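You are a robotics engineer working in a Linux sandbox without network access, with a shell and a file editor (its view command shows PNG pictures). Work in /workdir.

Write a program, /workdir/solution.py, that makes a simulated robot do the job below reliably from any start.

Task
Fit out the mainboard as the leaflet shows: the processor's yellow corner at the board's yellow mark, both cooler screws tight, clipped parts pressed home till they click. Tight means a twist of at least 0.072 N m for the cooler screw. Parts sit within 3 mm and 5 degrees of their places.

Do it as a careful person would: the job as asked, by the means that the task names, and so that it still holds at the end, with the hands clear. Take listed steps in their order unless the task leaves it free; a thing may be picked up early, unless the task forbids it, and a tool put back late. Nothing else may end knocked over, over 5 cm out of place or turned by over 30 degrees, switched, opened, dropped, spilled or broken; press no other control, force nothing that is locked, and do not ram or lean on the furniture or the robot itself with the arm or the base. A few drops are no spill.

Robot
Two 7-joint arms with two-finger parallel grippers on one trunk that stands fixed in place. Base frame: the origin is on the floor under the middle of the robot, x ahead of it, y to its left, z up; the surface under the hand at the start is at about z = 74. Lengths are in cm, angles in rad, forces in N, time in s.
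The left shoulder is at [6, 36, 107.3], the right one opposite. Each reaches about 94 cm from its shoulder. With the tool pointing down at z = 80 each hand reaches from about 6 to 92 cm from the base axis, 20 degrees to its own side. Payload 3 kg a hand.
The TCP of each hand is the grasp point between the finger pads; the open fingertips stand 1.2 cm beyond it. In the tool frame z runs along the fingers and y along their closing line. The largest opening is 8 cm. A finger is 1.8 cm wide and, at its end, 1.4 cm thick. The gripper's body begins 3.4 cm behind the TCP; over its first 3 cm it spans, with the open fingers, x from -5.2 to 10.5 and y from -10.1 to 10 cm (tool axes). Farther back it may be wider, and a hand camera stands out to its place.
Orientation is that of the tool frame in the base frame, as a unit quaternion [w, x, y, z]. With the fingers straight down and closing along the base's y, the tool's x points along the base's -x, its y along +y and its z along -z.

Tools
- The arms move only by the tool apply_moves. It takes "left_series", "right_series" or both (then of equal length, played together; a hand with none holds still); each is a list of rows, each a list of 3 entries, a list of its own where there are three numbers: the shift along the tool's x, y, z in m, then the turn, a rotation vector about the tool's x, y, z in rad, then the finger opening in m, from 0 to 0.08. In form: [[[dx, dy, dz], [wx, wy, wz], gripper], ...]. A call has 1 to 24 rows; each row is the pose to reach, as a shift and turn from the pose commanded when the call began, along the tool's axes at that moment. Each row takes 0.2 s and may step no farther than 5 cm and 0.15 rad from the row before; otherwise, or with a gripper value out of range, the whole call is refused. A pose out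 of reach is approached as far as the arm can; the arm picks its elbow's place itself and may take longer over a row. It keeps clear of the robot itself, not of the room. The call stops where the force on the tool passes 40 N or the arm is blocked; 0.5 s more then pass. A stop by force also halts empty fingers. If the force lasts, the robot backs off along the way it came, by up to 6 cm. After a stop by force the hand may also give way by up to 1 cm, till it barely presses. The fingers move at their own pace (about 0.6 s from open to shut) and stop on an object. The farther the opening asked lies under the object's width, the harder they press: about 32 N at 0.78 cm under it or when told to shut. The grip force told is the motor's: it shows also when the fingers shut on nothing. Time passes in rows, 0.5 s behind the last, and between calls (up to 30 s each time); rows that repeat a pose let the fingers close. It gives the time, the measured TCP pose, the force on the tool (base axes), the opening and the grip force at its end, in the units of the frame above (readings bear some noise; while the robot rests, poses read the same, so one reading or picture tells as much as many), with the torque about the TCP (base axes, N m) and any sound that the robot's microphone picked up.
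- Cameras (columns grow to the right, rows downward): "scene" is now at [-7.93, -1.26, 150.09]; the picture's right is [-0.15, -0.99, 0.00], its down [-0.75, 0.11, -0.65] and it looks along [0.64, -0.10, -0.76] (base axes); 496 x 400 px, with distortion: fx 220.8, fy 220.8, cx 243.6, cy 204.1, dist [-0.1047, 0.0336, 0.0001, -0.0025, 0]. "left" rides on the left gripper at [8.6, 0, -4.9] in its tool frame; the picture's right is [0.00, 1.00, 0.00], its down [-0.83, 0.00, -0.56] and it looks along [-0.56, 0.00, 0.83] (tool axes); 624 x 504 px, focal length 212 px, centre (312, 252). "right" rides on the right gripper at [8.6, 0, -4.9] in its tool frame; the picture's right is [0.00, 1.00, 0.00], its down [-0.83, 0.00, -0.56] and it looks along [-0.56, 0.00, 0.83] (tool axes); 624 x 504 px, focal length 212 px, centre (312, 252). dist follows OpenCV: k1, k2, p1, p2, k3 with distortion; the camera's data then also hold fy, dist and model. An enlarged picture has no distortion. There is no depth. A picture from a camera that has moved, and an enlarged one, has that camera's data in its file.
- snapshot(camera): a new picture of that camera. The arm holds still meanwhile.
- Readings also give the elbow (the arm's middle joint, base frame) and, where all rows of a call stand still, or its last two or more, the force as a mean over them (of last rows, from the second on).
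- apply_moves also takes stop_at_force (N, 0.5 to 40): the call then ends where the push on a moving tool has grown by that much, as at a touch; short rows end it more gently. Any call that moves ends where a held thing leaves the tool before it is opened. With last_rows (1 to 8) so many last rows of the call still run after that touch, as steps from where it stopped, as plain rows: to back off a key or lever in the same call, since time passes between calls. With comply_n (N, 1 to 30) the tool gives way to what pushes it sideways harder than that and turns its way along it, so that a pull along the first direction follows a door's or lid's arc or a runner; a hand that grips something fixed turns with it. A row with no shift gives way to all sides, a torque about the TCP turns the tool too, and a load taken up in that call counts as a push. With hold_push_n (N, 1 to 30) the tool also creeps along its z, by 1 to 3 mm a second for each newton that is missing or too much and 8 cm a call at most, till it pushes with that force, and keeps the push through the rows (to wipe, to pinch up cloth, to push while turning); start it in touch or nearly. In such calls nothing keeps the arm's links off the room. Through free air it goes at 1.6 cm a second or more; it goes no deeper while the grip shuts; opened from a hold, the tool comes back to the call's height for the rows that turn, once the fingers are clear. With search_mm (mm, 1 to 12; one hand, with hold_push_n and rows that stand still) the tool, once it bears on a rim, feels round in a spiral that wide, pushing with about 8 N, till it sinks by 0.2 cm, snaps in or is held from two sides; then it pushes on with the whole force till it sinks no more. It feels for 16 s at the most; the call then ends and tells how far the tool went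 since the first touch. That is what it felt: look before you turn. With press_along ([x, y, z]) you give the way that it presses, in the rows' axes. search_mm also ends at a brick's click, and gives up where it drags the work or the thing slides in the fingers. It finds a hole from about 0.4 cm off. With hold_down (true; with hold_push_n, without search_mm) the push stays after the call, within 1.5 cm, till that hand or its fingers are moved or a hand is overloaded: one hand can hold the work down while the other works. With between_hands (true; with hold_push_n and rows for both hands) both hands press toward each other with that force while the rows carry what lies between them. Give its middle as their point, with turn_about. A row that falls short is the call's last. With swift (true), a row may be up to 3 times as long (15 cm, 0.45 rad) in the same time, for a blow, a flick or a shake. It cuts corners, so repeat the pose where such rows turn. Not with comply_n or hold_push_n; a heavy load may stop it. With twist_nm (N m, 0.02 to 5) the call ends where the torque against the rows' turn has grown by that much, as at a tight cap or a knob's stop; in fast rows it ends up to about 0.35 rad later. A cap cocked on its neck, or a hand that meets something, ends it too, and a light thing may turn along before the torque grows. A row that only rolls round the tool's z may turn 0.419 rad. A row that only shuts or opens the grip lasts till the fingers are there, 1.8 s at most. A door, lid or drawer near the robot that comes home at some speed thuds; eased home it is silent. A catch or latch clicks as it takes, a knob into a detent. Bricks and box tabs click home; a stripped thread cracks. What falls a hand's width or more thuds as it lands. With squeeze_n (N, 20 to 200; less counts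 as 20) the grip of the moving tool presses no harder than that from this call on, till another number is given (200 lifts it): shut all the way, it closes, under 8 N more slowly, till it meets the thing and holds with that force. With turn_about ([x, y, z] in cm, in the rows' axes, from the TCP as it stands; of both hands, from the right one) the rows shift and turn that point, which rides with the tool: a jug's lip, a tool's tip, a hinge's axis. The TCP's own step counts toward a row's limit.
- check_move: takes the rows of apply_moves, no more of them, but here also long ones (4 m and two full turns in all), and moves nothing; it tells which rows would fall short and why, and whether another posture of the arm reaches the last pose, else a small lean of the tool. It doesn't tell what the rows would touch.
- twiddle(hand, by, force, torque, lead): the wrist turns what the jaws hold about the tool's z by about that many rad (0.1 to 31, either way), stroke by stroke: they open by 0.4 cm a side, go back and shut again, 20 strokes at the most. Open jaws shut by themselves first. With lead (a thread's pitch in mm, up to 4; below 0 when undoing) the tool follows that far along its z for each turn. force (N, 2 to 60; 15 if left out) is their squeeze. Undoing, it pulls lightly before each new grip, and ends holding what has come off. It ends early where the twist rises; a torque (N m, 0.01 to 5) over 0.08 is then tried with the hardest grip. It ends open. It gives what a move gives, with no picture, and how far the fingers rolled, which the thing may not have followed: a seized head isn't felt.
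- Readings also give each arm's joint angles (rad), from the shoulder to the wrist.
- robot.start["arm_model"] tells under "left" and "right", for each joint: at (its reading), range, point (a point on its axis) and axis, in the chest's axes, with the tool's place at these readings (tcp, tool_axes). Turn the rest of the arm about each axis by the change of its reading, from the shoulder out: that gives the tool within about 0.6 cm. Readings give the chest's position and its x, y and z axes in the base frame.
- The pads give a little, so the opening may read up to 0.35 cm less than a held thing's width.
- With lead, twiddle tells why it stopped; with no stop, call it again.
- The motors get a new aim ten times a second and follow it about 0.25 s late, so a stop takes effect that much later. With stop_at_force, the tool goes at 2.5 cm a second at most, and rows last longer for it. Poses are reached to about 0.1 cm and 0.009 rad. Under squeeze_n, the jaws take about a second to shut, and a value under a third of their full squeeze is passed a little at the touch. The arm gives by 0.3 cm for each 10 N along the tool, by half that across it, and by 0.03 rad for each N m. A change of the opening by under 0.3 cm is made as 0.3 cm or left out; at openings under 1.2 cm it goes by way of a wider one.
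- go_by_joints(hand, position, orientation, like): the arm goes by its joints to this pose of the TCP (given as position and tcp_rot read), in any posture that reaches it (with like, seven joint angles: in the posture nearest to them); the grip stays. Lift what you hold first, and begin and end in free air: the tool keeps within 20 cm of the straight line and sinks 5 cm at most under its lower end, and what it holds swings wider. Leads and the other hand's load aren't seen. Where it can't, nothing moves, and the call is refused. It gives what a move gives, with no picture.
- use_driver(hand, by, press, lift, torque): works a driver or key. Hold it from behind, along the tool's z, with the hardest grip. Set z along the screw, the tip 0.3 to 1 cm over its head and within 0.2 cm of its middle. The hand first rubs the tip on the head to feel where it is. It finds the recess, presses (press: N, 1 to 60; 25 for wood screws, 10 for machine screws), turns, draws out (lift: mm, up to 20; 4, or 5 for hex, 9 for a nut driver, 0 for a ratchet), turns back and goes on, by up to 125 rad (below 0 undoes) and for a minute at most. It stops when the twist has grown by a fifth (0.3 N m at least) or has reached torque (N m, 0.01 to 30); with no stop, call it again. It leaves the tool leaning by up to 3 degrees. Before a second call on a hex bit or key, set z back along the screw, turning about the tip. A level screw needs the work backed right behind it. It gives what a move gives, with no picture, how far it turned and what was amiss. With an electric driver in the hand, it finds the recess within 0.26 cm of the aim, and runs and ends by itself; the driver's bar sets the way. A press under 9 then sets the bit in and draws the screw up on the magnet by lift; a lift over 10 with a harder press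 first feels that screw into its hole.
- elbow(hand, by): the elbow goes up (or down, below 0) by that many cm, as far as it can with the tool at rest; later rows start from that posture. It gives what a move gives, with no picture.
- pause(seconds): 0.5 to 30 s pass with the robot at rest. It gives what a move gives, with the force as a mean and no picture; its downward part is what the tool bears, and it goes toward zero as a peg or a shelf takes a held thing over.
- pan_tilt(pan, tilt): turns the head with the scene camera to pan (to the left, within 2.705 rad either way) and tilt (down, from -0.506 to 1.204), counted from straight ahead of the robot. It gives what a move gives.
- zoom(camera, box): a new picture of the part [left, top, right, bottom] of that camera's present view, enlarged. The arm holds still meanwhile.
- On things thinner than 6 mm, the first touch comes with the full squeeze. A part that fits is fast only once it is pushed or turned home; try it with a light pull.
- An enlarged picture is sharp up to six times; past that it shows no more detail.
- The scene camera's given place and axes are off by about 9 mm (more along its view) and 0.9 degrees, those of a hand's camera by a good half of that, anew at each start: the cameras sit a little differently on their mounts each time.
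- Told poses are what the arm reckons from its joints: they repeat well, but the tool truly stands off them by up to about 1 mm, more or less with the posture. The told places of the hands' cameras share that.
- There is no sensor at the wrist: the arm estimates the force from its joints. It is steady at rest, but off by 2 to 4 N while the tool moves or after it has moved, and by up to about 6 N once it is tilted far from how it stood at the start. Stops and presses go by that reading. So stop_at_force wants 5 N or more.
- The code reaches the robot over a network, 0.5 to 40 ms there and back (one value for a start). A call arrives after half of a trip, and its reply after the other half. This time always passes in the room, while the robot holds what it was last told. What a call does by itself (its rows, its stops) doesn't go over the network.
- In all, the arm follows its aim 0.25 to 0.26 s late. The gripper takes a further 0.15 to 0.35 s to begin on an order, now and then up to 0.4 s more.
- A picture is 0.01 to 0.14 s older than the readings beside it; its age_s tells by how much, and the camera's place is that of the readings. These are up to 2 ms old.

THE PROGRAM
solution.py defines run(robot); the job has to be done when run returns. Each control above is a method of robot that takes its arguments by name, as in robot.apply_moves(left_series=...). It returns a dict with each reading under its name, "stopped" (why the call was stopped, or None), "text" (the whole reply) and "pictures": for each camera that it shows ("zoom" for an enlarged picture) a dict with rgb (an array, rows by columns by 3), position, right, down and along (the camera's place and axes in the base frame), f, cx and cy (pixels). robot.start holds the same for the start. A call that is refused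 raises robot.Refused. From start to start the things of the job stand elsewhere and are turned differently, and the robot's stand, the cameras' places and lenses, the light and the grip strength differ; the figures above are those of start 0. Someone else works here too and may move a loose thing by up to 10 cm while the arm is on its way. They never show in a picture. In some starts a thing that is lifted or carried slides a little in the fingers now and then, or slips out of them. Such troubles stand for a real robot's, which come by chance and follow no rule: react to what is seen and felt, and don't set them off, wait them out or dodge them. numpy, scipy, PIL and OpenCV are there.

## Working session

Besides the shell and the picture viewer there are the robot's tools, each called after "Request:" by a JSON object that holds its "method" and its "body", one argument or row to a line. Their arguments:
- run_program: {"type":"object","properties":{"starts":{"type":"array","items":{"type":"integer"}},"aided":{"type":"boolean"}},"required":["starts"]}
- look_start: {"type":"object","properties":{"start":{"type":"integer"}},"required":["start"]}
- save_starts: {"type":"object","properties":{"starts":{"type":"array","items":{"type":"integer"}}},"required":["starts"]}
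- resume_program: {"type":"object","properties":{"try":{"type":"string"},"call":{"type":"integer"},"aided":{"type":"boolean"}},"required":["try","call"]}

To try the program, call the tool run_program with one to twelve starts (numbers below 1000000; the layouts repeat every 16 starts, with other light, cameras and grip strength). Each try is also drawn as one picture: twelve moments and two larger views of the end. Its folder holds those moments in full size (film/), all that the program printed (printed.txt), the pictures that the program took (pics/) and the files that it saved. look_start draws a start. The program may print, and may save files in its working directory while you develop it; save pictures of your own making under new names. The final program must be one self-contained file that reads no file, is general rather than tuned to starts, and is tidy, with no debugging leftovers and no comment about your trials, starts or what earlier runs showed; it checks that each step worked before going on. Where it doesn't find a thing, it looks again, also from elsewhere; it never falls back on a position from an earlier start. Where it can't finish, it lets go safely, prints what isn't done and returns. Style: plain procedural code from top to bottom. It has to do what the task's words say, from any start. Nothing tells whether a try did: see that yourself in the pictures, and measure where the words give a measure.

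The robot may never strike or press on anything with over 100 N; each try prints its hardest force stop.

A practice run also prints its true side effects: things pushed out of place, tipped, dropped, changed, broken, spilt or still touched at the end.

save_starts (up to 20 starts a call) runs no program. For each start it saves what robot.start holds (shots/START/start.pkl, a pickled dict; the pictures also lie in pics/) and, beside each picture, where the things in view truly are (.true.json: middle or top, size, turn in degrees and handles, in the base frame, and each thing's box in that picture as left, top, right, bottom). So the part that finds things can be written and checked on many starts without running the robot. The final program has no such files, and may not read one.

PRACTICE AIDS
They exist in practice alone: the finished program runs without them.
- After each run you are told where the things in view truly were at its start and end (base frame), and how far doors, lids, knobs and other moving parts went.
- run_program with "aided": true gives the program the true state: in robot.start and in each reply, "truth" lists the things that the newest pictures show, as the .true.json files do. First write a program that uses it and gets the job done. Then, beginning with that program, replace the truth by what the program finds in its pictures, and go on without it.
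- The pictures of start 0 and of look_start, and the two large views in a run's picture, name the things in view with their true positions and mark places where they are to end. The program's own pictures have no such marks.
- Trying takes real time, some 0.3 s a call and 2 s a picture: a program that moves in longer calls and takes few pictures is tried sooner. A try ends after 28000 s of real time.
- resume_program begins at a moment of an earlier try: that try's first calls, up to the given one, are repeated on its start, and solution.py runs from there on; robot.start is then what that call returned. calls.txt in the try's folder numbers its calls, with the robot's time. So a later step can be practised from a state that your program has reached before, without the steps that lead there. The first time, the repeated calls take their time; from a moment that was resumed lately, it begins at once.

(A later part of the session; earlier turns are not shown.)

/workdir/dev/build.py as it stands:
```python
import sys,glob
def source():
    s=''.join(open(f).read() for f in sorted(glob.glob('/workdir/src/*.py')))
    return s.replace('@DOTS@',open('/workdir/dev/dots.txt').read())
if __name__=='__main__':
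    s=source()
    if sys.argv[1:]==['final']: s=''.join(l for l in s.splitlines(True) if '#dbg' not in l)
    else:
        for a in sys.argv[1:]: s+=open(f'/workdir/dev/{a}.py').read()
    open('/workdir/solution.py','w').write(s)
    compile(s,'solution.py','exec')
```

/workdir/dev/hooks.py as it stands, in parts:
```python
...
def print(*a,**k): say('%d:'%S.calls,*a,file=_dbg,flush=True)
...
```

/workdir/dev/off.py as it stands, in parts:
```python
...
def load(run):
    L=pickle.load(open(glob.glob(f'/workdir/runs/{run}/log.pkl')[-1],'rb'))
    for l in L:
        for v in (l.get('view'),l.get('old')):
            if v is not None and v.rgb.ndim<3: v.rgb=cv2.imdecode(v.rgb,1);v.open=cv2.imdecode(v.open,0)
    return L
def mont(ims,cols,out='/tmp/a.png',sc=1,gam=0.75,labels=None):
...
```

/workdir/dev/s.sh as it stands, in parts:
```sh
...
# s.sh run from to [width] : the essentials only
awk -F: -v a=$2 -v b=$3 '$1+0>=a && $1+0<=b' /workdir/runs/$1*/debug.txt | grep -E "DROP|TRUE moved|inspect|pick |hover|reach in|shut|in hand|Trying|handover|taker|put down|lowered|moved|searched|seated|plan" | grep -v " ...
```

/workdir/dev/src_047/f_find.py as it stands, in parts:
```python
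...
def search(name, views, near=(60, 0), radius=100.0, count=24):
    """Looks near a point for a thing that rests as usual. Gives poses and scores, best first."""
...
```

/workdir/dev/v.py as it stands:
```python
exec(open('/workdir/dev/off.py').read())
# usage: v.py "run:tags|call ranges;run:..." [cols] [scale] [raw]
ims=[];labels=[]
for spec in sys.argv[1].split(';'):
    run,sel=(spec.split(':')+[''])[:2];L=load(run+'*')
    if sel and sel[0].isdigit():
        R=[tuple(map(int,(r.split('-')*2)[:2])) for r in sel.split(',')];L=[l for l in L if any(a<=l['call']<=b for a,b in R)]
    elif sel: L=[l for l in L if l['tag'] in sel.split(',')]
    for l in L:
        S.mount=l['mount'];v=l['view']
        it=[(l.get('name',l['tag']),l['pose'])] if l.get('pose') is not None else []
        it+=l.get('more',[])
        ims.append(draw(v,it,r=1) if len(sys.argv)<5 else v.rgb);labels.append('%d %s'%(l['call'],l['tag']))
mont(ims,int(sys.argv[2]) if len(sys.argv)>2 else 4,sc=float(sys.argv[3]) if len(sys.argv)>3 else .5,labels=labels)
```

```bash
cd /workdir && for r in 050_start307 050_start310 050_start298; do echo == $r;  grep -E "SKIP|searched|stops so far: 1, the hardest at 40 N\|stopped|Trying|TRUE moved" runs/$r/debug.txt | sed -E 's/tq\[[^]]*\]//; s/the (left|right) tool went since the first touch/went/; s/stopped in row 4 .*it sank and bears.*/SANK/; s/ first .*//' | cut -c1-170 | head -40; done
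```

```text
== 050_start307
62: TRUE moved processor cooler [81.4, 11.3, 75.8] -72.0 0
106: TRUE moved processor [50.5, -10.4, 76.1] 1.0 0
153: TRUE moved socket frame [50.5, -10.4, 76.0] 91.0 0
182: SKIP press low sink
191: searched [0.10 -0.03 0.16 | -0.2 0.6 0.3] l f[1.6,0.8,2.1]  w1.49 g40 | went: [-0.18, 0.05, 0.02]|SANK
204: TRUE moved low regulator heat sink [50.3, -5.7, 76.5] -179.0 0
224: SKIP press tall sink
232: searched [0.03 0.05 0.01 | 0.0 -0.8 -0.1] l f[0.6,0.2,-0.3]  w4.50 g40 | went: [-0.04, 0.04, -0.11]|heard: snap|SANK
242: TRUE moved tall regulator heat sink [43.2, -10.1, 76.9] 1.0 0
269: TRUE moved drive heat sink [61.0, 15.0, 74.5] -45.0 0
291: SKIP press drive sink
299: searched [-0.00 -0.03 0.13 | 0.0 -0.4 -0.1] l f[0.7,0.4,2.6]  w2.08 g40 | went: [-0.05, 0.0, 0.0]|SANK
314: TRUE moved drive heat sink [48.3, -15.8, 76.3] -179.0 0
344: SKIP press chipset sink
352: searched [-0.10 -0.17 0.16 | 0.4 -0.1 -0.4] r f[-3.2,-3.6,1.7]  w3.47 g40 | went: [-0.11, -0.19, 0.01]|SANK
367: TRUE moved chipset heat sink [59.8, -21.2, 76.4] 0.0 0
435: TRUE moved processor cooler [50.4, -10.4, 78.1] -180.0 0
520: TRUE moved cooler screw [55.1, -10.4, 77.1] 0.0 0
595: TRUE moved cooler screw [45.7, -10.4, 77.1] 171.0 0
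619: TRUE moved electric cross screwdriver [55.0, -10.3, 97.0] -67.0 1
635: TRUE moved cooler screw [55.1, -10.4, 76.6] -124.0 0
635: TRUE moved electric cross screwdriver [45.8, -10.4, 96.9] 37.0 0
650: TRUE moved cooler screw [45.7, -10.4, 76.6] 53.0 0
650: TRUE moved electric cross screwdriver [74.6, -58.3, 97.8] -85.0 1
685: SKIP press fan
694: searched [0.02 0.03 -0.02 | -0.0 -0.5 0.3] l f[0.9,0.8,1.3]  w5.92 g40 | went: [-0.04, 0.04, -0.11]|heard: snap|SANK
694: SKIP press fan
703: TRUE moved cooler fan [50.4, -10.4, 80.1] 90.0 0
740: searched [-0.05 -0.06 0.14 | 0.4 -1.1 0.2] r f[0.6,-3.0,0.5]  w0.62 g41 | went: [-0.07, -0.05, 0.01]|SANK
740: SKIP press memory 1
749: searched [-0.09 -0.05 0.09 | -0.5 1.0 0.1] r f[-1.3,-0.4,1.9]  w0.62 g40 | went: [-0.16, -0.02, -0.39]|SANK
762: TRUE moved memory stick [58.4, -11.6, 77.6] 0.0 0
787: SKIP press memory 2
800: searched [-0.10 -0.05 -0.12 | 0.3 0.6 0.1] r f[-1.0,-0.1,0.0]  w0.62 g40 | went: [-0.06, -0.07, -0.5]|heard: snap|SANK
800: SKIP press memory 2
807: TRUE moved memory stick [60.8, -11.6, 77.6] 0.0 0
831: SKIP press network card
839: searched [-0.05 -0.00 0.27 | 0.3 -1.4 -0.4] r f[-1.0,-3.3,3.3]  w0.81 g40 | went: [-0.15, -0.05, 0.08]|SANK
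842:     apply_moves r f[2.5,-1.8,-1.6]  w0.81 g40 | heard: snap|stops so far: 1, the hardest at 40 N|stopped in row 1 (right hand): the force on the tool passed its limi
842: push (45.81 -23.56 80.19 y179.7 t178.5) r f[2.5,-1.8,-1.6]  w0.81 g40 | heard: snap|stops so far: 1, the hardest at 40 N|stopped in row 1 (right hand): the force on 
== 050_start310
102: TRUE moved processor [55.5, -9.4, 76.1] -94.0 0
145: TRUE moved socket frame [55.5, -9.4, 76.0] -4.0 0
159: TRUE moved low regulator heat sink [41.2, 30.3, 74.7] -45.0 0
159: Trying again: the low sink is no longer where it was
247: searched [0.01 -0.02 0.16 | 0.3 0.1 0.2] r f[-0.2,-0.3,3.7]  w1.50 g36 | went: [-0.04, -0.02, 0.0]|SANK
247: SKIP press low sink
259: searched [-0.02 0.04 0.16 | 0.3 -0.2 0.4] r f[0.4,-1.3,0.9]  w1.50 g36 | went: [-0.03, 0.06, 0.01]|SANK
273: TRUE moved low regulator heat sink [60.3, -9.7, 76.5] -94.0 0
309: SKIP press tall sink
319: searched [0.03 -0.06 0.13 | 0.3 0.4 0.1] r f[0.1,0.3,3.9]  w4.52 g36 | went: [-0.09, -0.08, 0.01]|SANK
333: TRUE moved tall regulator heat sink [56.4, -2.3, 76.9] 86.0 0
358: SKIP press drive sink
370: searched [0.02 -0.08 0.13 | 0.4 0.0 -0.1] l f[0.0,-0.3,1.0]  w2.07 g36 | went: [-0.13, 0.01, -0.01]|SANK
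384: TRUE moved socket frame [55.3, -9.2, 76.2] -4.0 6
384: TRUE moved drive heat sink [50.0, -6.6, 76.3] 86.0 0
416: SKIP press chipset sink
430: searched [0.02 0.17 0.16 | -0.8 -0.2 -0.3] r f[2.2,-0.8,1.2]  w3.48 g36 | went: [-0.22, 0.08, 0.03]|SANK
443: TRUE moved bare mainboard [51.0, -10.3, 76.1] -94.0 0
443: TRUE moved processor [55.1, -9.2, 76.1] -94.0 0
443: TRUE moved tall regulator heat sink [56.0, -2.0, 76.9] 86.0 0
443: TRUE moved low regulator heat sink [59.9, -9.6, 76.5] -94.0 0
443: TRUE moved chipset heat sink [43.6, -17.7, 76.4] 86.0 0
457: Trying again: the cooler has slipped out of the fingers
461: TRUE moved processor cooler [60.7, 10.1, 75.8] -63.0 180
527: Trying again: the right hand does not get there
634: TRUE moved processor cooler [65.2, 11.7, 75.8] -62.0 180
708: TRUE moved processor cooler [55.2, -9.2, 78.2] -94.0 2
785: TRUE moved cooler screw [54.7, -13.9, 77.1] -101.0 0
857: TRUE moved cooler screw [55.4, -4.5, 77.1] -101.0 0
875: TRUE moved electric cross screwdriver [54.6, -13.9, 97.1] 93.0 0
892: TRUE moved cooler screw [54.7, -13.9, 76.6] -112.0 0
892: TRUE moved electric cross screwdriver [55.5, -4.5, 97.1] -124.0 0
907: TRUE moved socket frame [55.1, -9.2, 76.0] -4.0 0
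907: TRUE moved cooler screw [55.4, -4.5, 76.7] 48.0 0
907: TRUE moved electric cross screwdriver [70.7, -50.8, 97.8] -95.0 0
939: SKIP press fan
947: searched [0.06 -0.04 0.00 | 0.5 0.1 0.6] l f[1.7,-0.8,1.1]  w5.93 g36 | went: [-0.07, 0.02, -0.11]|heard: snap|SANK
947: SKIP press fan
956: TRUE moved cooler fan [55.0, -9.2, 80.1] -4.0 0
976: SKIP press memory 1
== 050_start298
69: TRUE moved cooler screw [68.2, -7.8, 74.3] 14.0 75
142: TRUE moved processor [50.9, -9.9, 76.1] 6.0 0
183: TRUE moved socket frame [50.9, -9.9, 76.0] -85.0 0
218: SKIP press low sink
232: searched [-0.07 -0.03 0.17 | 0.3 -0.2 -0.4] r f[1.8,0.4,-1.2]  w1.51 g37 | went: [-0.06, -0.07, 0.03]|SANK
247: TRUE moved low regulator heat sink [50.4, -5.2, 76.5] 5.0 0
272: SKIP press tall sink
284: searched [-0.01 0.00 0.16 | 0.3 1.4 -0.6] l f[-0.5,-1.4,3.3]  w4.51 g37 | went: [-0.09, 0.04, 0.02]|SANK
298: TRUE moved tall regulator heat sink [43.6, -10.3, 76.9] 5.0 0
318: SKIP press drive sink
326: searched [0.02 0.02 0.12 | 0.9 0.8 -0.0] l f[-2.0,-1.3,3.3]  w2.08 g37 | went: [-0.07, 0.03, -0.03]|SANK
339: TRUE moved drive heat sink [49.2, -15.5, 76.3] -174.0 0
361: SKIP press chipset sink
371: searched [0.00 0.05 0.13 | 0.2 0.5 0.2] l f[0.1,-0.5,2.6]  w3.48 g37 | went: [-0.07, 0.0, 0.0]|SANK
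386: TRUE moved chipset heat sink [61.2, -19.8, 76.4] -174.0 0
413: TRUE moved processor cooler [50.8, -10.0, 78.1] -174.0 0
481: TRUE moved cooler screw [55.5, -9.5, 77.1] 167.0 0
551: TRUE moved cooler screw [46.1, -10.4, 77.1] 166.0 0
578: TRUE moved electric cross screwdriver [55.5, -9.5, 97.1] 96.0 0
598: TRUE moved cooler screw [55.5, -9.5, 76.6] 44.0 0
598: TRUE moved electric cross screwdriver [46.1, -10.4, 97.1] -85.0 0
619: TRUE moved cooler screw [46.1, -10.4, 76.6] 45.0 0
619: TRUE moved electric cross screwdriver [72.1, -58.3, 98.0] -101.0 1
659: SKIP press fan
667: searched [-0.06 -0.10 0.10 | 0.0 -0.1 -0.2] r f[1.6,2.5,0.6]  w5.93 g37 | went: [0.04, -0.06, 0.02]|SANK
667: SKIP press fan
680: searched [-0.05 -0.04 0.00 | -0.5 -0.0 -0.0] r f[2.1,1.4,-1.5]  w5.93 g37 | went: [-0.05, -0.09, -0.47]|heard: snap|SANK
680: SKIP press fan
688: TRUE moved cooler fan [50.8, -10.0, 80.1] -174.0 0
713: SKIP press memory 1
721: searched [0.03 -0.04 0.16 | 0.3 -0.1 0.0] r f[1.9,0.5,-1.8]  w0.62 g37 | went: [0.04, -0.07, -0.01]|SANK
732: TRUE moved memory stick [58.8, -10.4, 77.6] 6.0 0
753: SKIP press memory 2
761: searched [0.10 -0.08 0.17 | 0.3 0.8 0.2] r f[0.8,2.8,-1.3]  w0.62 g38 | went: [0.08, -0.06, -0.02]|SANK
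761: SKIP press memory 2
775: searched [0.05 -0.06 0.20 | 0.5 -1.6 -0.3] r f[2.5,0.8,-2.6]  w0.62 g37 | went: [-0.11, -0.04, -0.01]|SANK
775: SKIP press memory 2
777: Trying again: the memory 2 has to be pressed home in its middle
781: TRUE moved memory stick [61.3, -10.1, 77.7] 6.0 0
831: SKIP press network card
```

```bash
cd /workdir && sed -n '/^334:/,/^385:/p' runs/050_start310/debug.txt | awk -F: '$1>=334 && $1<=385' | sed -E 's/tq\[[^]]*\]//; s/the (left|right) tool went since the first touch/went/; s/stopped in row 4 .*it sank and bears.*/SANK/; s/ first .*//' | cut -c1-170; awk -F: '$1>=334 && $1<=385' runs/050_start310/debug.txt | wc -l; python3 - <<'EOF'
exec(open('/workdir/dev/off.py').read())
L=load('050_start310')
last=None
for l in L:
    if l.get('truth') and 130<l['call']<960:
        s=[(t['name'][-6:],t['centre'],t['yaw'],t['tilt'],t['foot_top_z']) for t in l['truth'] if t['name'] in('socket frame',) or t['name']=='processor cooler' and l['call']>700]
        if s and s!=last: print(l['call'],l['tag'],s);last=s
EOF
```

```text
40
134 dots [(' frame', [55.5, -9.4, 78.2], -4.0, 0, [77.8, 78.6])]
145 after [(' frame', [55.5, -9.4, 76.0], -4.0, 0, [75.6, 76.3])]
384 chipset sink [(' frame', [55.3, -9.2, 76.2], -4.0, 6, [75.6, 76.9])]
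443 cooler [(' frame', [55.2, -9.2, 76.2], -4.0, 6, [75.6, 76.9])]
708 after [(' frame', [55.2, -9.2, 76.2], -4.0, 6, [75.6, 76.9]), ('cooler', [55.2, -9.2, 78.2], -94.0, 2, [76.3, 80.1])]
857 after [(' frame', [55.2, -9.2, 76.2], -4.0, 6, [75.6, 76.9]), ('cooler', [55.1, -9.2, 78.2], -95.0, 2, [76.3, 80.1])]
892 dots [(' frame', [55.2, -9.2, 76.3], -4.0, 6, [75.6, 77.0]), ('cooler', [55.1, -9.2, 78.3], -95.0, 2, [76.3, 80.3])]
907 stand [(' frame', [55.1, -9.2, 76.0], -4.0, 0, [75.6, 76.3]), ('cooler', [55.1, -9.2, 78.1], -95.0, 0, [76.3, 79.9])]
956 memory 1 [(' frame', [55.1, -9.2, 76.0], -4.0, 0, [75.6, 76.3]), ('cooler', [55.0, -9.2, 78.1], -94.0, 0, [76.3, 79.9])]
```

```bash
cd /workdir && awk -F: '$1>=334 && $1<=385' runs/050_start310/debug.txt | sed -E 's/tq\[[^]]*\]//; s/the (left|right) tool went since the first touch/went/; s/stopped in row 4 .*it sank and bears.*/SANK/; s/ first .*//' | cut -c1-170; echo; grep -h "pick drive sink" runs/04*/debug.txt runs/050*/debug.txt | sed -E 's/^[0-9]+: //' | awk '{print $4,$5,$6,$7,$9,$10,$11,$12}' | sed 's/-0.0 /0.0 /g' | sort | uniq -c | sort -rn | head; python3 dev/v.py "050_start310:340-386" 4 .6 raw
```

```text
337: hover drive sink [-0.01 -0.00 -0.01 | -0.0 0.0 -0.1] 1.0 1.0
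340: reach in [0.04 -0.02 0.01 | 0.3 0.1 -0.3]
341: shut 2.07 2.2 l f[1.0,-0.5,1.1]  w2.07 g36 | 
344: TRUE held drive sink off(tool) [-0.09  0.03  0.  ] in tool [-0.13  0.03  1.33] yaw 141.0 tilt 0 belief (56.91 25.93 77.50 y-38.4 t0.3)
344: in hand drive sink [0.01 -0.00 -0.04 | -0.3 0.1 0.0] 0.99 2.07
344: seat costs 0.8
344: seat costs 0.8
348: TRUE held drive sink off(tool) [-0.02 -0.01 -0.  ] in tool [-0.05 -0.01  1.29] yaw 86.0 tilt 0 belief (50.21 -6.78 78.10 y-94.0 t0.3)
348: dots ('[0.02 -0.00 -0.00 | 0.0 0.0 0.2]', 42)
348: CHECKPOINT over drive sink 348 551.3 cpu 66 MB 362
349: TRUE held drive sink off(tool) [-0.02 -0.01 -0.  ] in tool [-0.05 -0.01  1.29] yaw 86.0 tilt 0 belief (50.21 -6.78 78.10 y-94.0 t0.3)
349: in hand drive sink [0.01 -0.00 -0.00 | -0.0 0.0 -0.0] 1.0 2.07
357: over [0.07 0.00 1.07 | -0.1 0.1 -0.0]
358:     apply_moves l f[0.9,-0.2,2.5]  w2.07 g36 | stopped in row 8 (left hand): FORCE
358: lowered [0.02 0.00 0.16 | -0.1 0.1 -0.0]
358: SKIP press drive sink
361: TRUE held drive sink off(tool) [-0.06  0.01  0.03] in tool [-0.08  0.    1.32] yaw 86.0 tilt 0 belief (50.20 -6.84 77.33 y-94.0 t0.2)
361: dots ('[0.01 -0.01 -0.01 | 0.0 0.0 0.0]', 39)
362: TRUE held drive sink off(tool) [-0.06  0.01  0.03] in tool [-0.08  0.    1.32] yaw 86.0 tilt 0 belief (50.20 -6.84 77.33 y-94.0 t0.2)
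362: in hand drive sink [0.00 0.00 -0.00 | -0.0 -0.0 -0.0] 0.99 2.07
368: over [-0.01 0.01 1.05 | -0.1 0.1 0.0]
369:     apply_moves l f[0.1,-0.5,1.7]  w2.07 g36 | stopped in row 8 (left hand): FORCE
369: lowered [-0.00 -0.00 0.19 | -0.1 0.1 0.0]
370:     apply_moves l f[0.0,-0.3,1.0]  w2.07 g36 | went: [-0.13, 0.01, -0.01]|SANK
370: searched [0.02 -0.08 0.13 | 0.4 0.0 -0.1] l f[0.0,-0.3,1.0]  w2.07 g36 | went: [-0.13, 0.01, -0.01]|SANK
371: push (50.15 -6.82 77.65 y85.9 t179.8) l f[-1.2,1.7,7.0]  w2.07 g36 | 
372: push (50.16 -6.82 77.64 y85.9 t179.6) l f[-0.7,0.9,12.6]  w2.07 g36 | 
373: push (50.17 -6.82 77.63 y85.8 t179.6) l f[-2.3,2.6,17.2]  w2.07 g35 | 
374: push (50.16 -6.81 77.56 y85.9 t179.5) l f[-1.9,3.8,21.9]  w2.07 g36 | 
375:     apply_moves l f[-3.3,3.3,24.7]  w2.07 g36 | heard: snap
375: push (50.13 -6.80 77.39 y85.8 t179.4) l f[-3.3,3.3,24.7]  w2.07 g36 | heard: snap
377: eased l f[1.8,-2.2,2.5]  w2.07 g36 | 
377: seated [0.00 -0.07 -0.13 | 0.7 -0.2 -0.1]
380: CHECKPOINT drive sink 380 584.5 cpu 66 MB 362
381: unwind left [ 0.31  0.68  0.47  1.95 -0.5   0.63 -0.55] [ 0.77  0.61  0.    1.97 -0.    0.57 -0.87] [ 0.43  0.64  0.34  1.96 -0.36  0.6  -0.64] [-0.03 0.00 -0.05 | 0
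384: TRUE moved socket frame [55.3, -9.2, 76.2] -4.0 6
384: TRUE moved drive heat sink [50.0, -6.6, 76.3] 86.0 0
384: inspect chipset sink (38.57 10.44 74.00 y7.6 t0.0) (38.64 10.47 74.01 y7.6 t0.0) 0.92 [1.409]
384: plan chipset sink 0.0 72 2.0
384: pick chipset sink right [-0.16 0.00 2.02 | 0.0 12.0 0.0] 4.4

     22 left [0.00 0.00 1.84 0.0 0.0 0.0] 3.0
     12 left [0.00 0.00 1.84 0.0 0.0 -180.0] 3.0
      5 right [0.00 0.00 1.84 0.0 0.0 0.0] 3.0
      4 right [0.00 0.00 1.84 0.0 0.0 -180.0] 3.0
      4 right [0.00 0.00 1.65 0.0 0.0 -90.0] 6.8
      1 right [0.27 0.00 2.00 18.8 0.0 -179.0] 3.0
      1 right [0.04 -0.00 -0.95 0.0 -162.8 -0.0] 3.0
      1 right [-0.27 0.00 2.00 0.0 12.0 0.0] 3.0
      1 left [-4.21 0.00 -0.87 0.0 -168.5 -0.0] 2.5999999999999996
```

View /tmp/a.png

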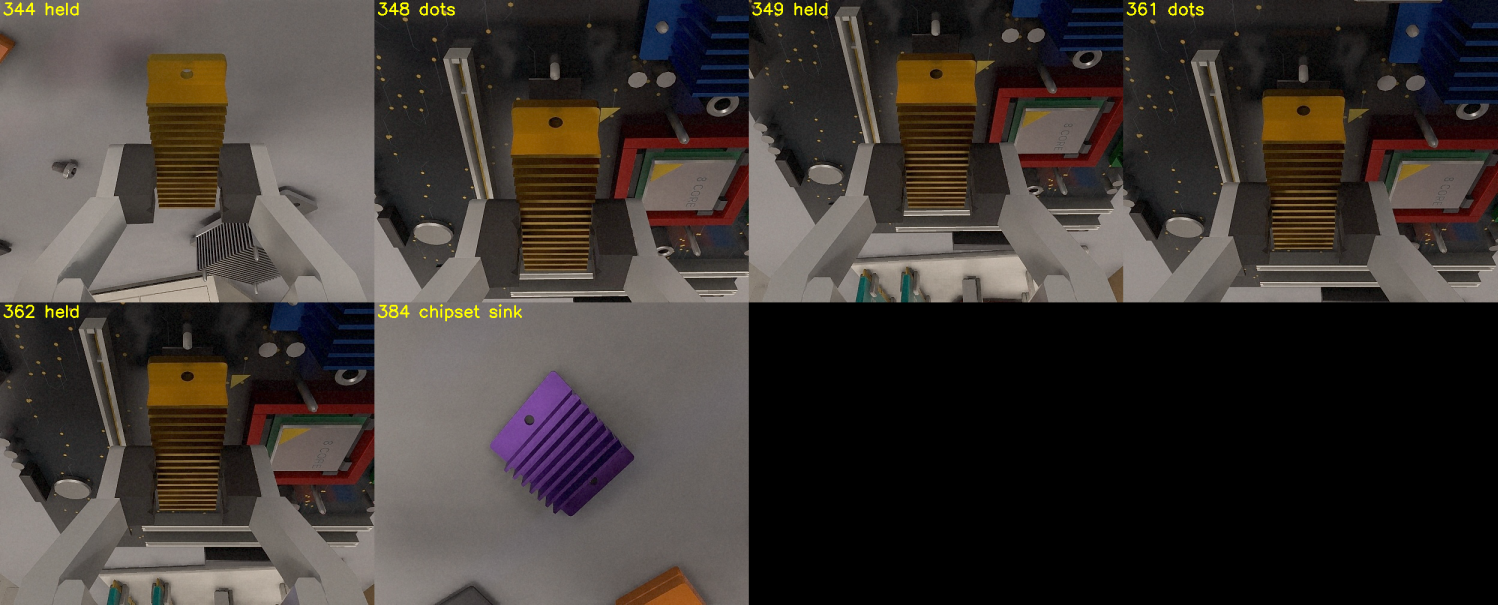

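```bash
cd /workdir && cat > dev/t36.py <<'EOF'
import pickle,glob,os,numpy as np,re
for f in sorted(glob.glob('/workdir/runs/0[45]*/log.pkl')+glob.glob('/workdir/runs/03[68]*/log.pkl')):
    run=os.path.basename(os.path.dirname(f))
    try: L=pickle.load(open(f,'rb'));txt=open(f.replace('log.pkl','debug.txt')).read()
    except Exception: continue
    cp={}
    for m in re.finditer(r'CHECKPOINT (processor|frame|low sink|tall sink|drive sink|chipset sink|cooler|tight|fan) (\d+)',txt): cp.setdefault(m.group(1),int(m.group(2)))
    if 'drive sink' not in cp: continue
    out=[];seen=set()
    for l in L:
        for t in l.get('truth') or []:
            for n,k,z in(('processor','processor',76.1),('socket frame','frame',76.0),('processor cooler','cooler',78.1)):
                if t['name']==n and l['call']>cp.get(k,1e9) and (t['tilt']>0 or abs(t['centre'][2]-z)>.06) and (k,t['tilt']) not in seen:
                    seen.add((k,t['tilt']));out.append((l['call'],k,t['centre'][2],t['tilt']))
    s={}
    cur=None
    for line in txt.splitlines():
        m=re.search(r'CHECKPOINT over (.*?) \d+ \d',line)
        if m: cur=m.group(1)
        m=re.search(r'seated \[(\S+) (\S+) (\S+)',line)
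        if m and cur in('drive sink','low sink','cooler'): s[cur[:3]]=(float(m.group(2)),float(m.group(3)))
    print(run,s,out)
EOF
python3 dev/t36.py | tr -d "'" | cut -c1-170; sed -n '/^def set_fingers/,/^$/p' src/c_move.py; sed -n '/^def hand_boxes/,/^$/p' src/*.py; sed -n '/^def plan_touch/,/^def plan_drag/p' src/g_plan.py
```

```text
036_start144 {low: (-0.01, 0.03), dri: (0.02, -0.05), coo: (-0.01, -0.04)} []
036_start147 {low: (-0.02, 0.05), dri: (0.03, -0.18), coo: (-0.03, 0.0)} []
036_start148 {low: (0.02, 0.04), dri: (0.03, -0.05), coo: (-0.0, -0.03)} []
036_start149 {low: (-0.03, 0.04), dri: (-0.02, 0.01), coo: (0.02, -0.04)} []
038_start177 {low: (-0.02, -0.04), dri: (-0.02, -0.16), coo: (-0.0, -0.03)} []
038_start178 {low: (-0.01, -0.02), dri: (-0.01, 0.02), coo: (0.03, 0.02)} []
038_start179 {low: (0.0, 0.03), dri: (-0.0, -0.0), coo: (0.03, -0.01)} []
038_start180 {low: (-0.02, 0.03), dri: (-0.02, 0.03), coo: (-0.04, -0.02)} []
038_start182 {low: (0.01, 0.03), dri: (0.03, -0.09), coo: (0.02, -0.04)} []
038_start183 {low: (-0.02, 0.01), dri: (0.02, -0.05), coo: (0.05, -0.03)} []
038_start185 {low: (-0.07, -0.08), dri: (-0.01, -0.09), coo: (-0.0, 0.09)} [(286, frame, 76.2, 6), (352, cooler, 78.2, 2), (659, frame, 76.2, 5), (659, cooler, 78.2, 1)]
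038_start187 {low: (-0.04, 0.02), dri: (-0.01, -0.28), coo: (-0.03, -0.01)} []
040_start192 {low: (0.01, 0.0), dri: (0.01, 0.04), coo: (-0.02, -0.03)} []
040_start197 {low: (-0.01, 0.01), dri: (0.01, 0.04), coo: (0.02, 0.08)} []
040_start202 {low: (-0.01, 0.02), dri: (0.01, 0.02)} []
040_start204 {low: (-0.03, 0.0), dri: (0.01, -0.08), coo: (0.01, -0.01)} [(188, frame, 75.9, 180)]
040_start206 {low: (0.02, -0.02), dri: (-0.04, 0.01), coo: (-0.03, 0.04)} []
041_start208 {low: (0.01, 0.04), dri: (-0.01, -0.1), coo: (-0.05, -0.02)} []
041_start211 {low: (-0.01, 0.03), dri: (0.0, -0.03), coo: (0.0, 0.02)} []
041_start212 {low: (-0.01, -0.01), dri: (-0.0, -0.07), coo: (-0.02, 0.0)} [(204, frame, 75.9, 180)]
041_start213 {low: (-0.01, 0.0), dri: (-0.01, 0.03), coo: (0.01, -0.03)} []
041_start216 {low: (-0.01, 0.02), dri: (-0.03, 0.03), coo: (0.03, -0.05)} [(179, frame, 75.9, 180), (816, cooler, 79.9, 25), (827, cooler, 78.7, 17), (1020, cooler, 78.7,
041_start217 {low: (-0.0, -0.02), dri: (0.01, -0.02), coo: (-0.06, -0.07)} []
041_start221 {low: (0.0, 0.03), dri: (0.0, 0.01), coo: (-0.06, -0.02)} []
041_start223 {low: (0.01, 0.02), dri: (-0.02, -0.13), coo: (0.03, -0.03)} [(222, frame, 75.9, 180)]
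042_start224 {low: (-0.03, 0.04), dri: (-0.01, 0.03), coo: (-0.02, -0.03)} []
042_start225 {low: (0.0, 0.02), dri: (0.01, -0.01), coo: (-0.0, -0.01)} []
042_start229 {low: (-0.0, -0.0), dri: (-0.01, 0.01), coo: (0.05, -0.01)} []
042_start232 {low: (-0.01, 0.02), dri: (0.02, 0.04), coo: (0.06, -0.04)} []
042_start233 {low: (0.04, -0.01), dri: (0.0, -0.04), coo: (-0.04, -0.0)} []
042_start234 {low: (0.02, 0.01), dri: (-0.01, 0.01), coo: (0.02, 0.02)} []
042_start236 {low: (0.02, 0.01), dri: (-0.02, -0.33), coo: (0.0, -0.03)} []
042_start237 {low: (-0.02, -0.02), dri: (0.01, 0.06), coo: (0.05, 0.15)} [(323, frame, 76.2, 6), (399, cooler, 78.2, 3), (571, cooler, 78.3, 2)]
042_start238 {low: (-0.03, 0.0), dri: (-0.02, 0.02)} []
042_start239 {low: (0.0, 0.01), dri: (-0.03, 0.02), coo: (0.02, -0.02)} []
043_start241 {low: (0.02, 0.0), dri: (-0.01, 0.02), coo: (0.05, 0.07)} []
043_start243 {low: (-0.03, 0.03), dri: (-0.0, 0.04), coo: (0.01, 0.0)} []
043_start244 {low: (-0.02, 0.05), dri: (0.01, 0.02), coo: (-0.02, -0.01)} []
043_start245 {low: (0.01, -0.09), dri: (-0.0, 0.02), coo: (0.0, 0.17)} [(258, frame, 76.5, 8), (325, frame, 76.4, 7), (339, frame, 76.5, 4), (580, frame, 76.6, 2), (670, 
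043_start246 {low: (-0.01, 0.03), dri: (0.04, 0.04), coo: (0.0, -0.01)} []
043_start247 {low: (0.02, 0.04), dri: (0.01, 0.05), coo: (0.01, -0.03)} []
043_start250 {low: (-0.03, 0.03), dri: (-0.01, -0.04), coo: (-0.0, 0.02)} []
043_start251 {low: (0.0, -0.0), dri: (0.01, -0.03), coo: (0.0, -0.0)} []
043_start252 {low: (0.03, 0.02), dri: (0.0, 0.02), coo: (0.02, 0.0)} []
043_start254 {low: (0.04, 0.02), dri: (-0.02, -0.1), coo: (0.05, -0.01)} []
049_start307 {low: (0.01, -0.02), dri: (-0.01, -0.01), coo: (-0.04, -0.01)} []
049_start310 {low: (0.02, 0.01), dri: (0.01, -0.16), coo: (0.03, -0.02)} []
049_start311 {low: (-0.01, 0.04), dri: (0.0, 0.05), coo: (-0.05, -0.02)} []
050_start298 {low: (-0.03, 0.03), dri: (-0.0, -0.07), coo: (0.03, -0.03)} []
050_start307 {low: (-0.01, 0.04), dri: (-0.02, -0.08), coo: (0.01, -0.05)} []
050_start310 {low: (0.02, 0.04), dri: (-0.07, -0.13), coo: (-0.03, 0.14)} [(384, frame, 76.2, 6), (715, cooler, 78.2, 2)]
def set_fingers(hand, opening, **options):
    S.opening[hand] = float(np.clip(opening, 0, 8))
    return stay(hand, **options)

def hand_boxes(opening):
    """The fingers, the gripper and its camera in the tool's frame, as poses and half sizes."""
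    parts = []
    for side in (-1, 1):
        for half, thick, z in ((0.9, 1.45, (-0.6, 1.2)), (1.05, 2.0, (-1.4, -0.6)), (1.05, 2.7, (-3.4, -1.4))):
            parts += at(box(None, half, thick / 2, z), 0, side * (opening + thick) / 2)
    parts += (box(None, 3.15, 10.15, (-10.5, -3.4)) + box(None, (-5.3, -3), 1.8, (-10, -4.2))
              + box(None, (6.5, 10.6), 1.6, (-9, -3.4)) + box(None, (3, 6.5), 1.8, (-10.5, -6))
              + box(None, 5, 5, (-21, -10.5)))
    return np.array([shift(*part[1]) for part in parts]), np.array([part[2] for part in parts])

def plan_touch(name, point, step):
    """How to set the shut fingers on top of the thing over a point, and move them by a step; None if they cannot."""
    model = model_of(name)
    skin = apply(S.things[name], np.vstack([model.face, model.edge]))
    top = skin[np.linalg.norm((skin - point)[:, :2], axis=1) < 1.2, 2].max(initial=0)
    touches = np.array([touch for yaw in range(0, 360, 30)
                        for _, touch, _ in from_above(0, yaw, 0, *point[:2], top, top + 0.05)[:5]])
    table = [sum(strain(hand, ends, np.zeros(len(touches)), obstacles(name)) for ends in (touches, step @ touches))
             + 20 * (1 + touches[:, 2, 2]) for hand in HANDS]
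    if not np.isfinite(table).any():
        return None
    side, k = np.unravel_index(np.argmin(table), (2, len(touches)))
    print("plan touch", name, step[:2, 3], round(top, 2), np.min(table).round(1))  #dbg
    return SimpleNamespace(hand=HANDS[side], touch=touches[k], step=step, tips=fingertips(touches[k], 0))


def plan_press(name):
    """How to press home a part that stands in its seat."""
    plan = plan_touch(name, S.things[name][:3, 3], shift())
    if not plan:
        raise NoWay(f"no hand can press the {name}")
    return plan, "press"


def plan_drag(name):
```

```bash
cd /workdir && for x in "038_start185 286" "042_start237 323"; do set -- $x; echo == $1; awk -F: -v c=$2 '$1>=c-130 && $1<=c' runs/$1/debug.txt | grep -E "CHECKPOINT [a-z]+ sink|pick |seated|lowered|TRUE moved|snap|Trying" | grep -v apply_moves | sed -E 's/tq\[[^]]*\]//; s/ first .*//' | cut -c1-150; done; python3 - <<'EOF'
exec(open('/workdir/dev/off.py').read())
ims=[];lab=[]
for run,c in (('038_start185',286),('042_start237',323),('050_start310',384)):
    L=load(run)
    last=None
    for l in L:
        if l.get('truth') and c-130<l['call']<c+70:
            s=[(t['centre'],t['yaw'],t['tilt']) for t in l['truth'] if t['name'] in('socket frame','processor')]
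            if s: print(run,l['call'],l['tag'],s) if s!=last else 0;last=s
    for l in [l for l in L if l['call']>=c and l['tag'] in('dots','held') and any(t['name']=='socket frame' for t in l.get('truth') or [])][:4]:
        ims.append(l['view'].rgb);lab.append('%s %d'%(run[-3:],l['call']))
mont(ims,4,sc=.6,labels=lab)
EOF
```

```text
== 038_start185
166: TRUE moved low regulator heat sink [56.0, -12.0, 74.7] 45.0 0
166: pick low sink right [-0.00 -0.12 2.26 | -18.8 18.8 88.6] 5.6
192: lowered [0.01 -0.04 0.12 | -0.2 -0.0 0.2]
194: push 25 (81.99 0.49 77.85 y-0.2 t156.3) r f[-13.6,-6.1,24.3]  w4.70 g32 | heard: snap
194: seated [0.02 -0.07 -0.08 | -0.3 -0.0 0.1]
197: CHECKPOINT low sink 197 305.2 cpu 34
204: TRUE moved low regulator heat sink [81.8, 0.6, 76.5] -90.0 0
204: pick tall sink left [0.00 0.00 2.20 | -0.0 -0.0 -180.0] 5.3999999999999995
228: lowered [-0.01 -0.05 0.11 | 0.1 0.0 0.1]
230: push 25 (77.43 7.73 77.91 y89.9 t179.8) l f[-12.6,4.9,24.4]  w4.52 g31 | heard: snap
230: seated [0.00 -0.01 -0.01 | 0.1 0.0 0.2]
233: CHECKPOINT tall sink 233 356.5 cpu 35
236: TRUE moved tall regulator heat sink [77.4, 7.8, 76.9] -90.0 0
236: pick drive sink right [0.00 0.00 1.84 | 0.0 -0.0 0.0] 3.0
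261: lowered [-0.02 -0.02 0.11 | 0.2 0.1 0.1]
274: lowered [0.00 -0.02 0.12 | -0.1 0.0 0.1]
277: push 30 (71.64 2.75 77.35 y-90.0 t178.3) r f[-16.2,-11.6,30.0]  w2.09 g31 | heard: snap
277: seated [-0.04 -0.01 -0.09 | -0.1 0.0 -0.1]
280: CHECKPOINT drive sink 280 418.1 cpu 36
286: TRUE moved socket frame [77.1, 0.6, 76.2] 179.0 6
286: TRUE moved drive heat sink [71.6, 2.8, 76.3] 90.0 0
286: pick chipset sink left [-0.16 0.00 2.02 | -18.8 0.0 -179.0] 4.4
== 042_start237
231: lowered [0.04 0.02 0.16 | -0.1 -0.2 -0.1]
235: push (62.23 -1.33 77.97 y-85.4 t165.4) r f[-2.9,-1.2,19.4]  w4.71 g28 | heard: snap
236: seated [-0.01 -0.02 -0.02 | 0.1 -0.4 -0.2]
239: CHECKPOINT low sink 239 374.5 cpu 50 MB 373
245: TRUE moved low regulator heat sink [62.3, -1.4, 76.5] 5.0 0
245: pick tall sink left [0.00 0.00 2.20 | 0.0 -0.0 0.0] 5.3999999999999995
275: lowered [0.01 -0.05 0.09 | -0.0 0.0 0.1]
278: push (55.56 -6.33 77.87 y-175.1 t179.6) l f[-3.2,3.8,17.8]  w4.53 g28 | heard: snap
281: seated [0.01 0.01 -0.02 | -0.1 -0.1 0.1]
284: CHECKPOINT tall sink 284 432.0 cpu 51 MB 373
287: TRUE moved tall regulator heat sink [55.4, -6.4, 76.9] -175.0 0
287: pick drive sink left [0.00 0.00 1.84 | -0.0 -0.0 -180.0] 3.0
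309: lowered [0.05 -0.03 0.16 | 0.1 -0.0 0.0]
313: push (60.98 -11.67 77.57 y4.8 t179.0) l f[-0.4,2.0,19.9]  w2.09 g28 | heard: snap
315: seated [0.05 0.01 0.06 | -0.1 -0.2 0.0]
318: CHECKPOINT drive sink 318 467.8 cpu 52 MB 373
323: TRUE moved socket frame [62.6, -5.5, 76.2] 94.0 6
323: TRUE moved tall regulator heat sink [55.4, -6.0, 76.9] -176.0 0
323: TRUE moved low regulator heat sink [62.3, -1.0, 76.5] 4.0 0
323: TRUE moved drive heat sink [60.8, -11.4, 76.3] -176.0 0
323: pick chipset sink right [0.00 0.00 1.86 | -0.0 -0.0 -180.0] 4.4
038_start185 166 low sink [([77.0, 0.5, 76.1], -90.0, 0), ([77.0, 0.6, 76.0], 180.0, 0)]
038_start185 268 dots [([77.0, 0.5, 76.1], -90.0, 0), ([77.0, 0.6, 76.0], 179.0, 0)]
038_start185 286 chipset sink [([77.0, 0.5, 76.1], -90.0, 0), ([77.1, 0.6, 76.2], 179.0, 6)]
038_start185 348 after [([77.0, 0.5, 76.1], -90.0, 0), ([77.0, 0.6, 76.2], 179.0, 6)]
042_start237 195 held [([62.7, -6.2, 76.1], 5.0, 0), ([62.7, -6.2, 76.0], 95.0, 0)]
042_start237 323 chipset sink [([62.6, -5.9, 76.1], 4.0, 0), ([62.6, -5.5, 76.2], 94.0, 6)]
050_start310 273 tall sink [([55.5, -9.4, 76.1], -94.0, 0), ([55.5, -9.4, 76.0], -4.0, 0)]
050_start310 384 chipset sink [([55.2, -9.1, 76.1], -94.0, 0), ([55.3, -9.2, 76.2], -4.0, 6)]
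050_start310 443 cooler [([55.1, -9.2, 76.1], -94.0, 0), ([55.2, -9.2, 76.2], -4.0, 6)]
```

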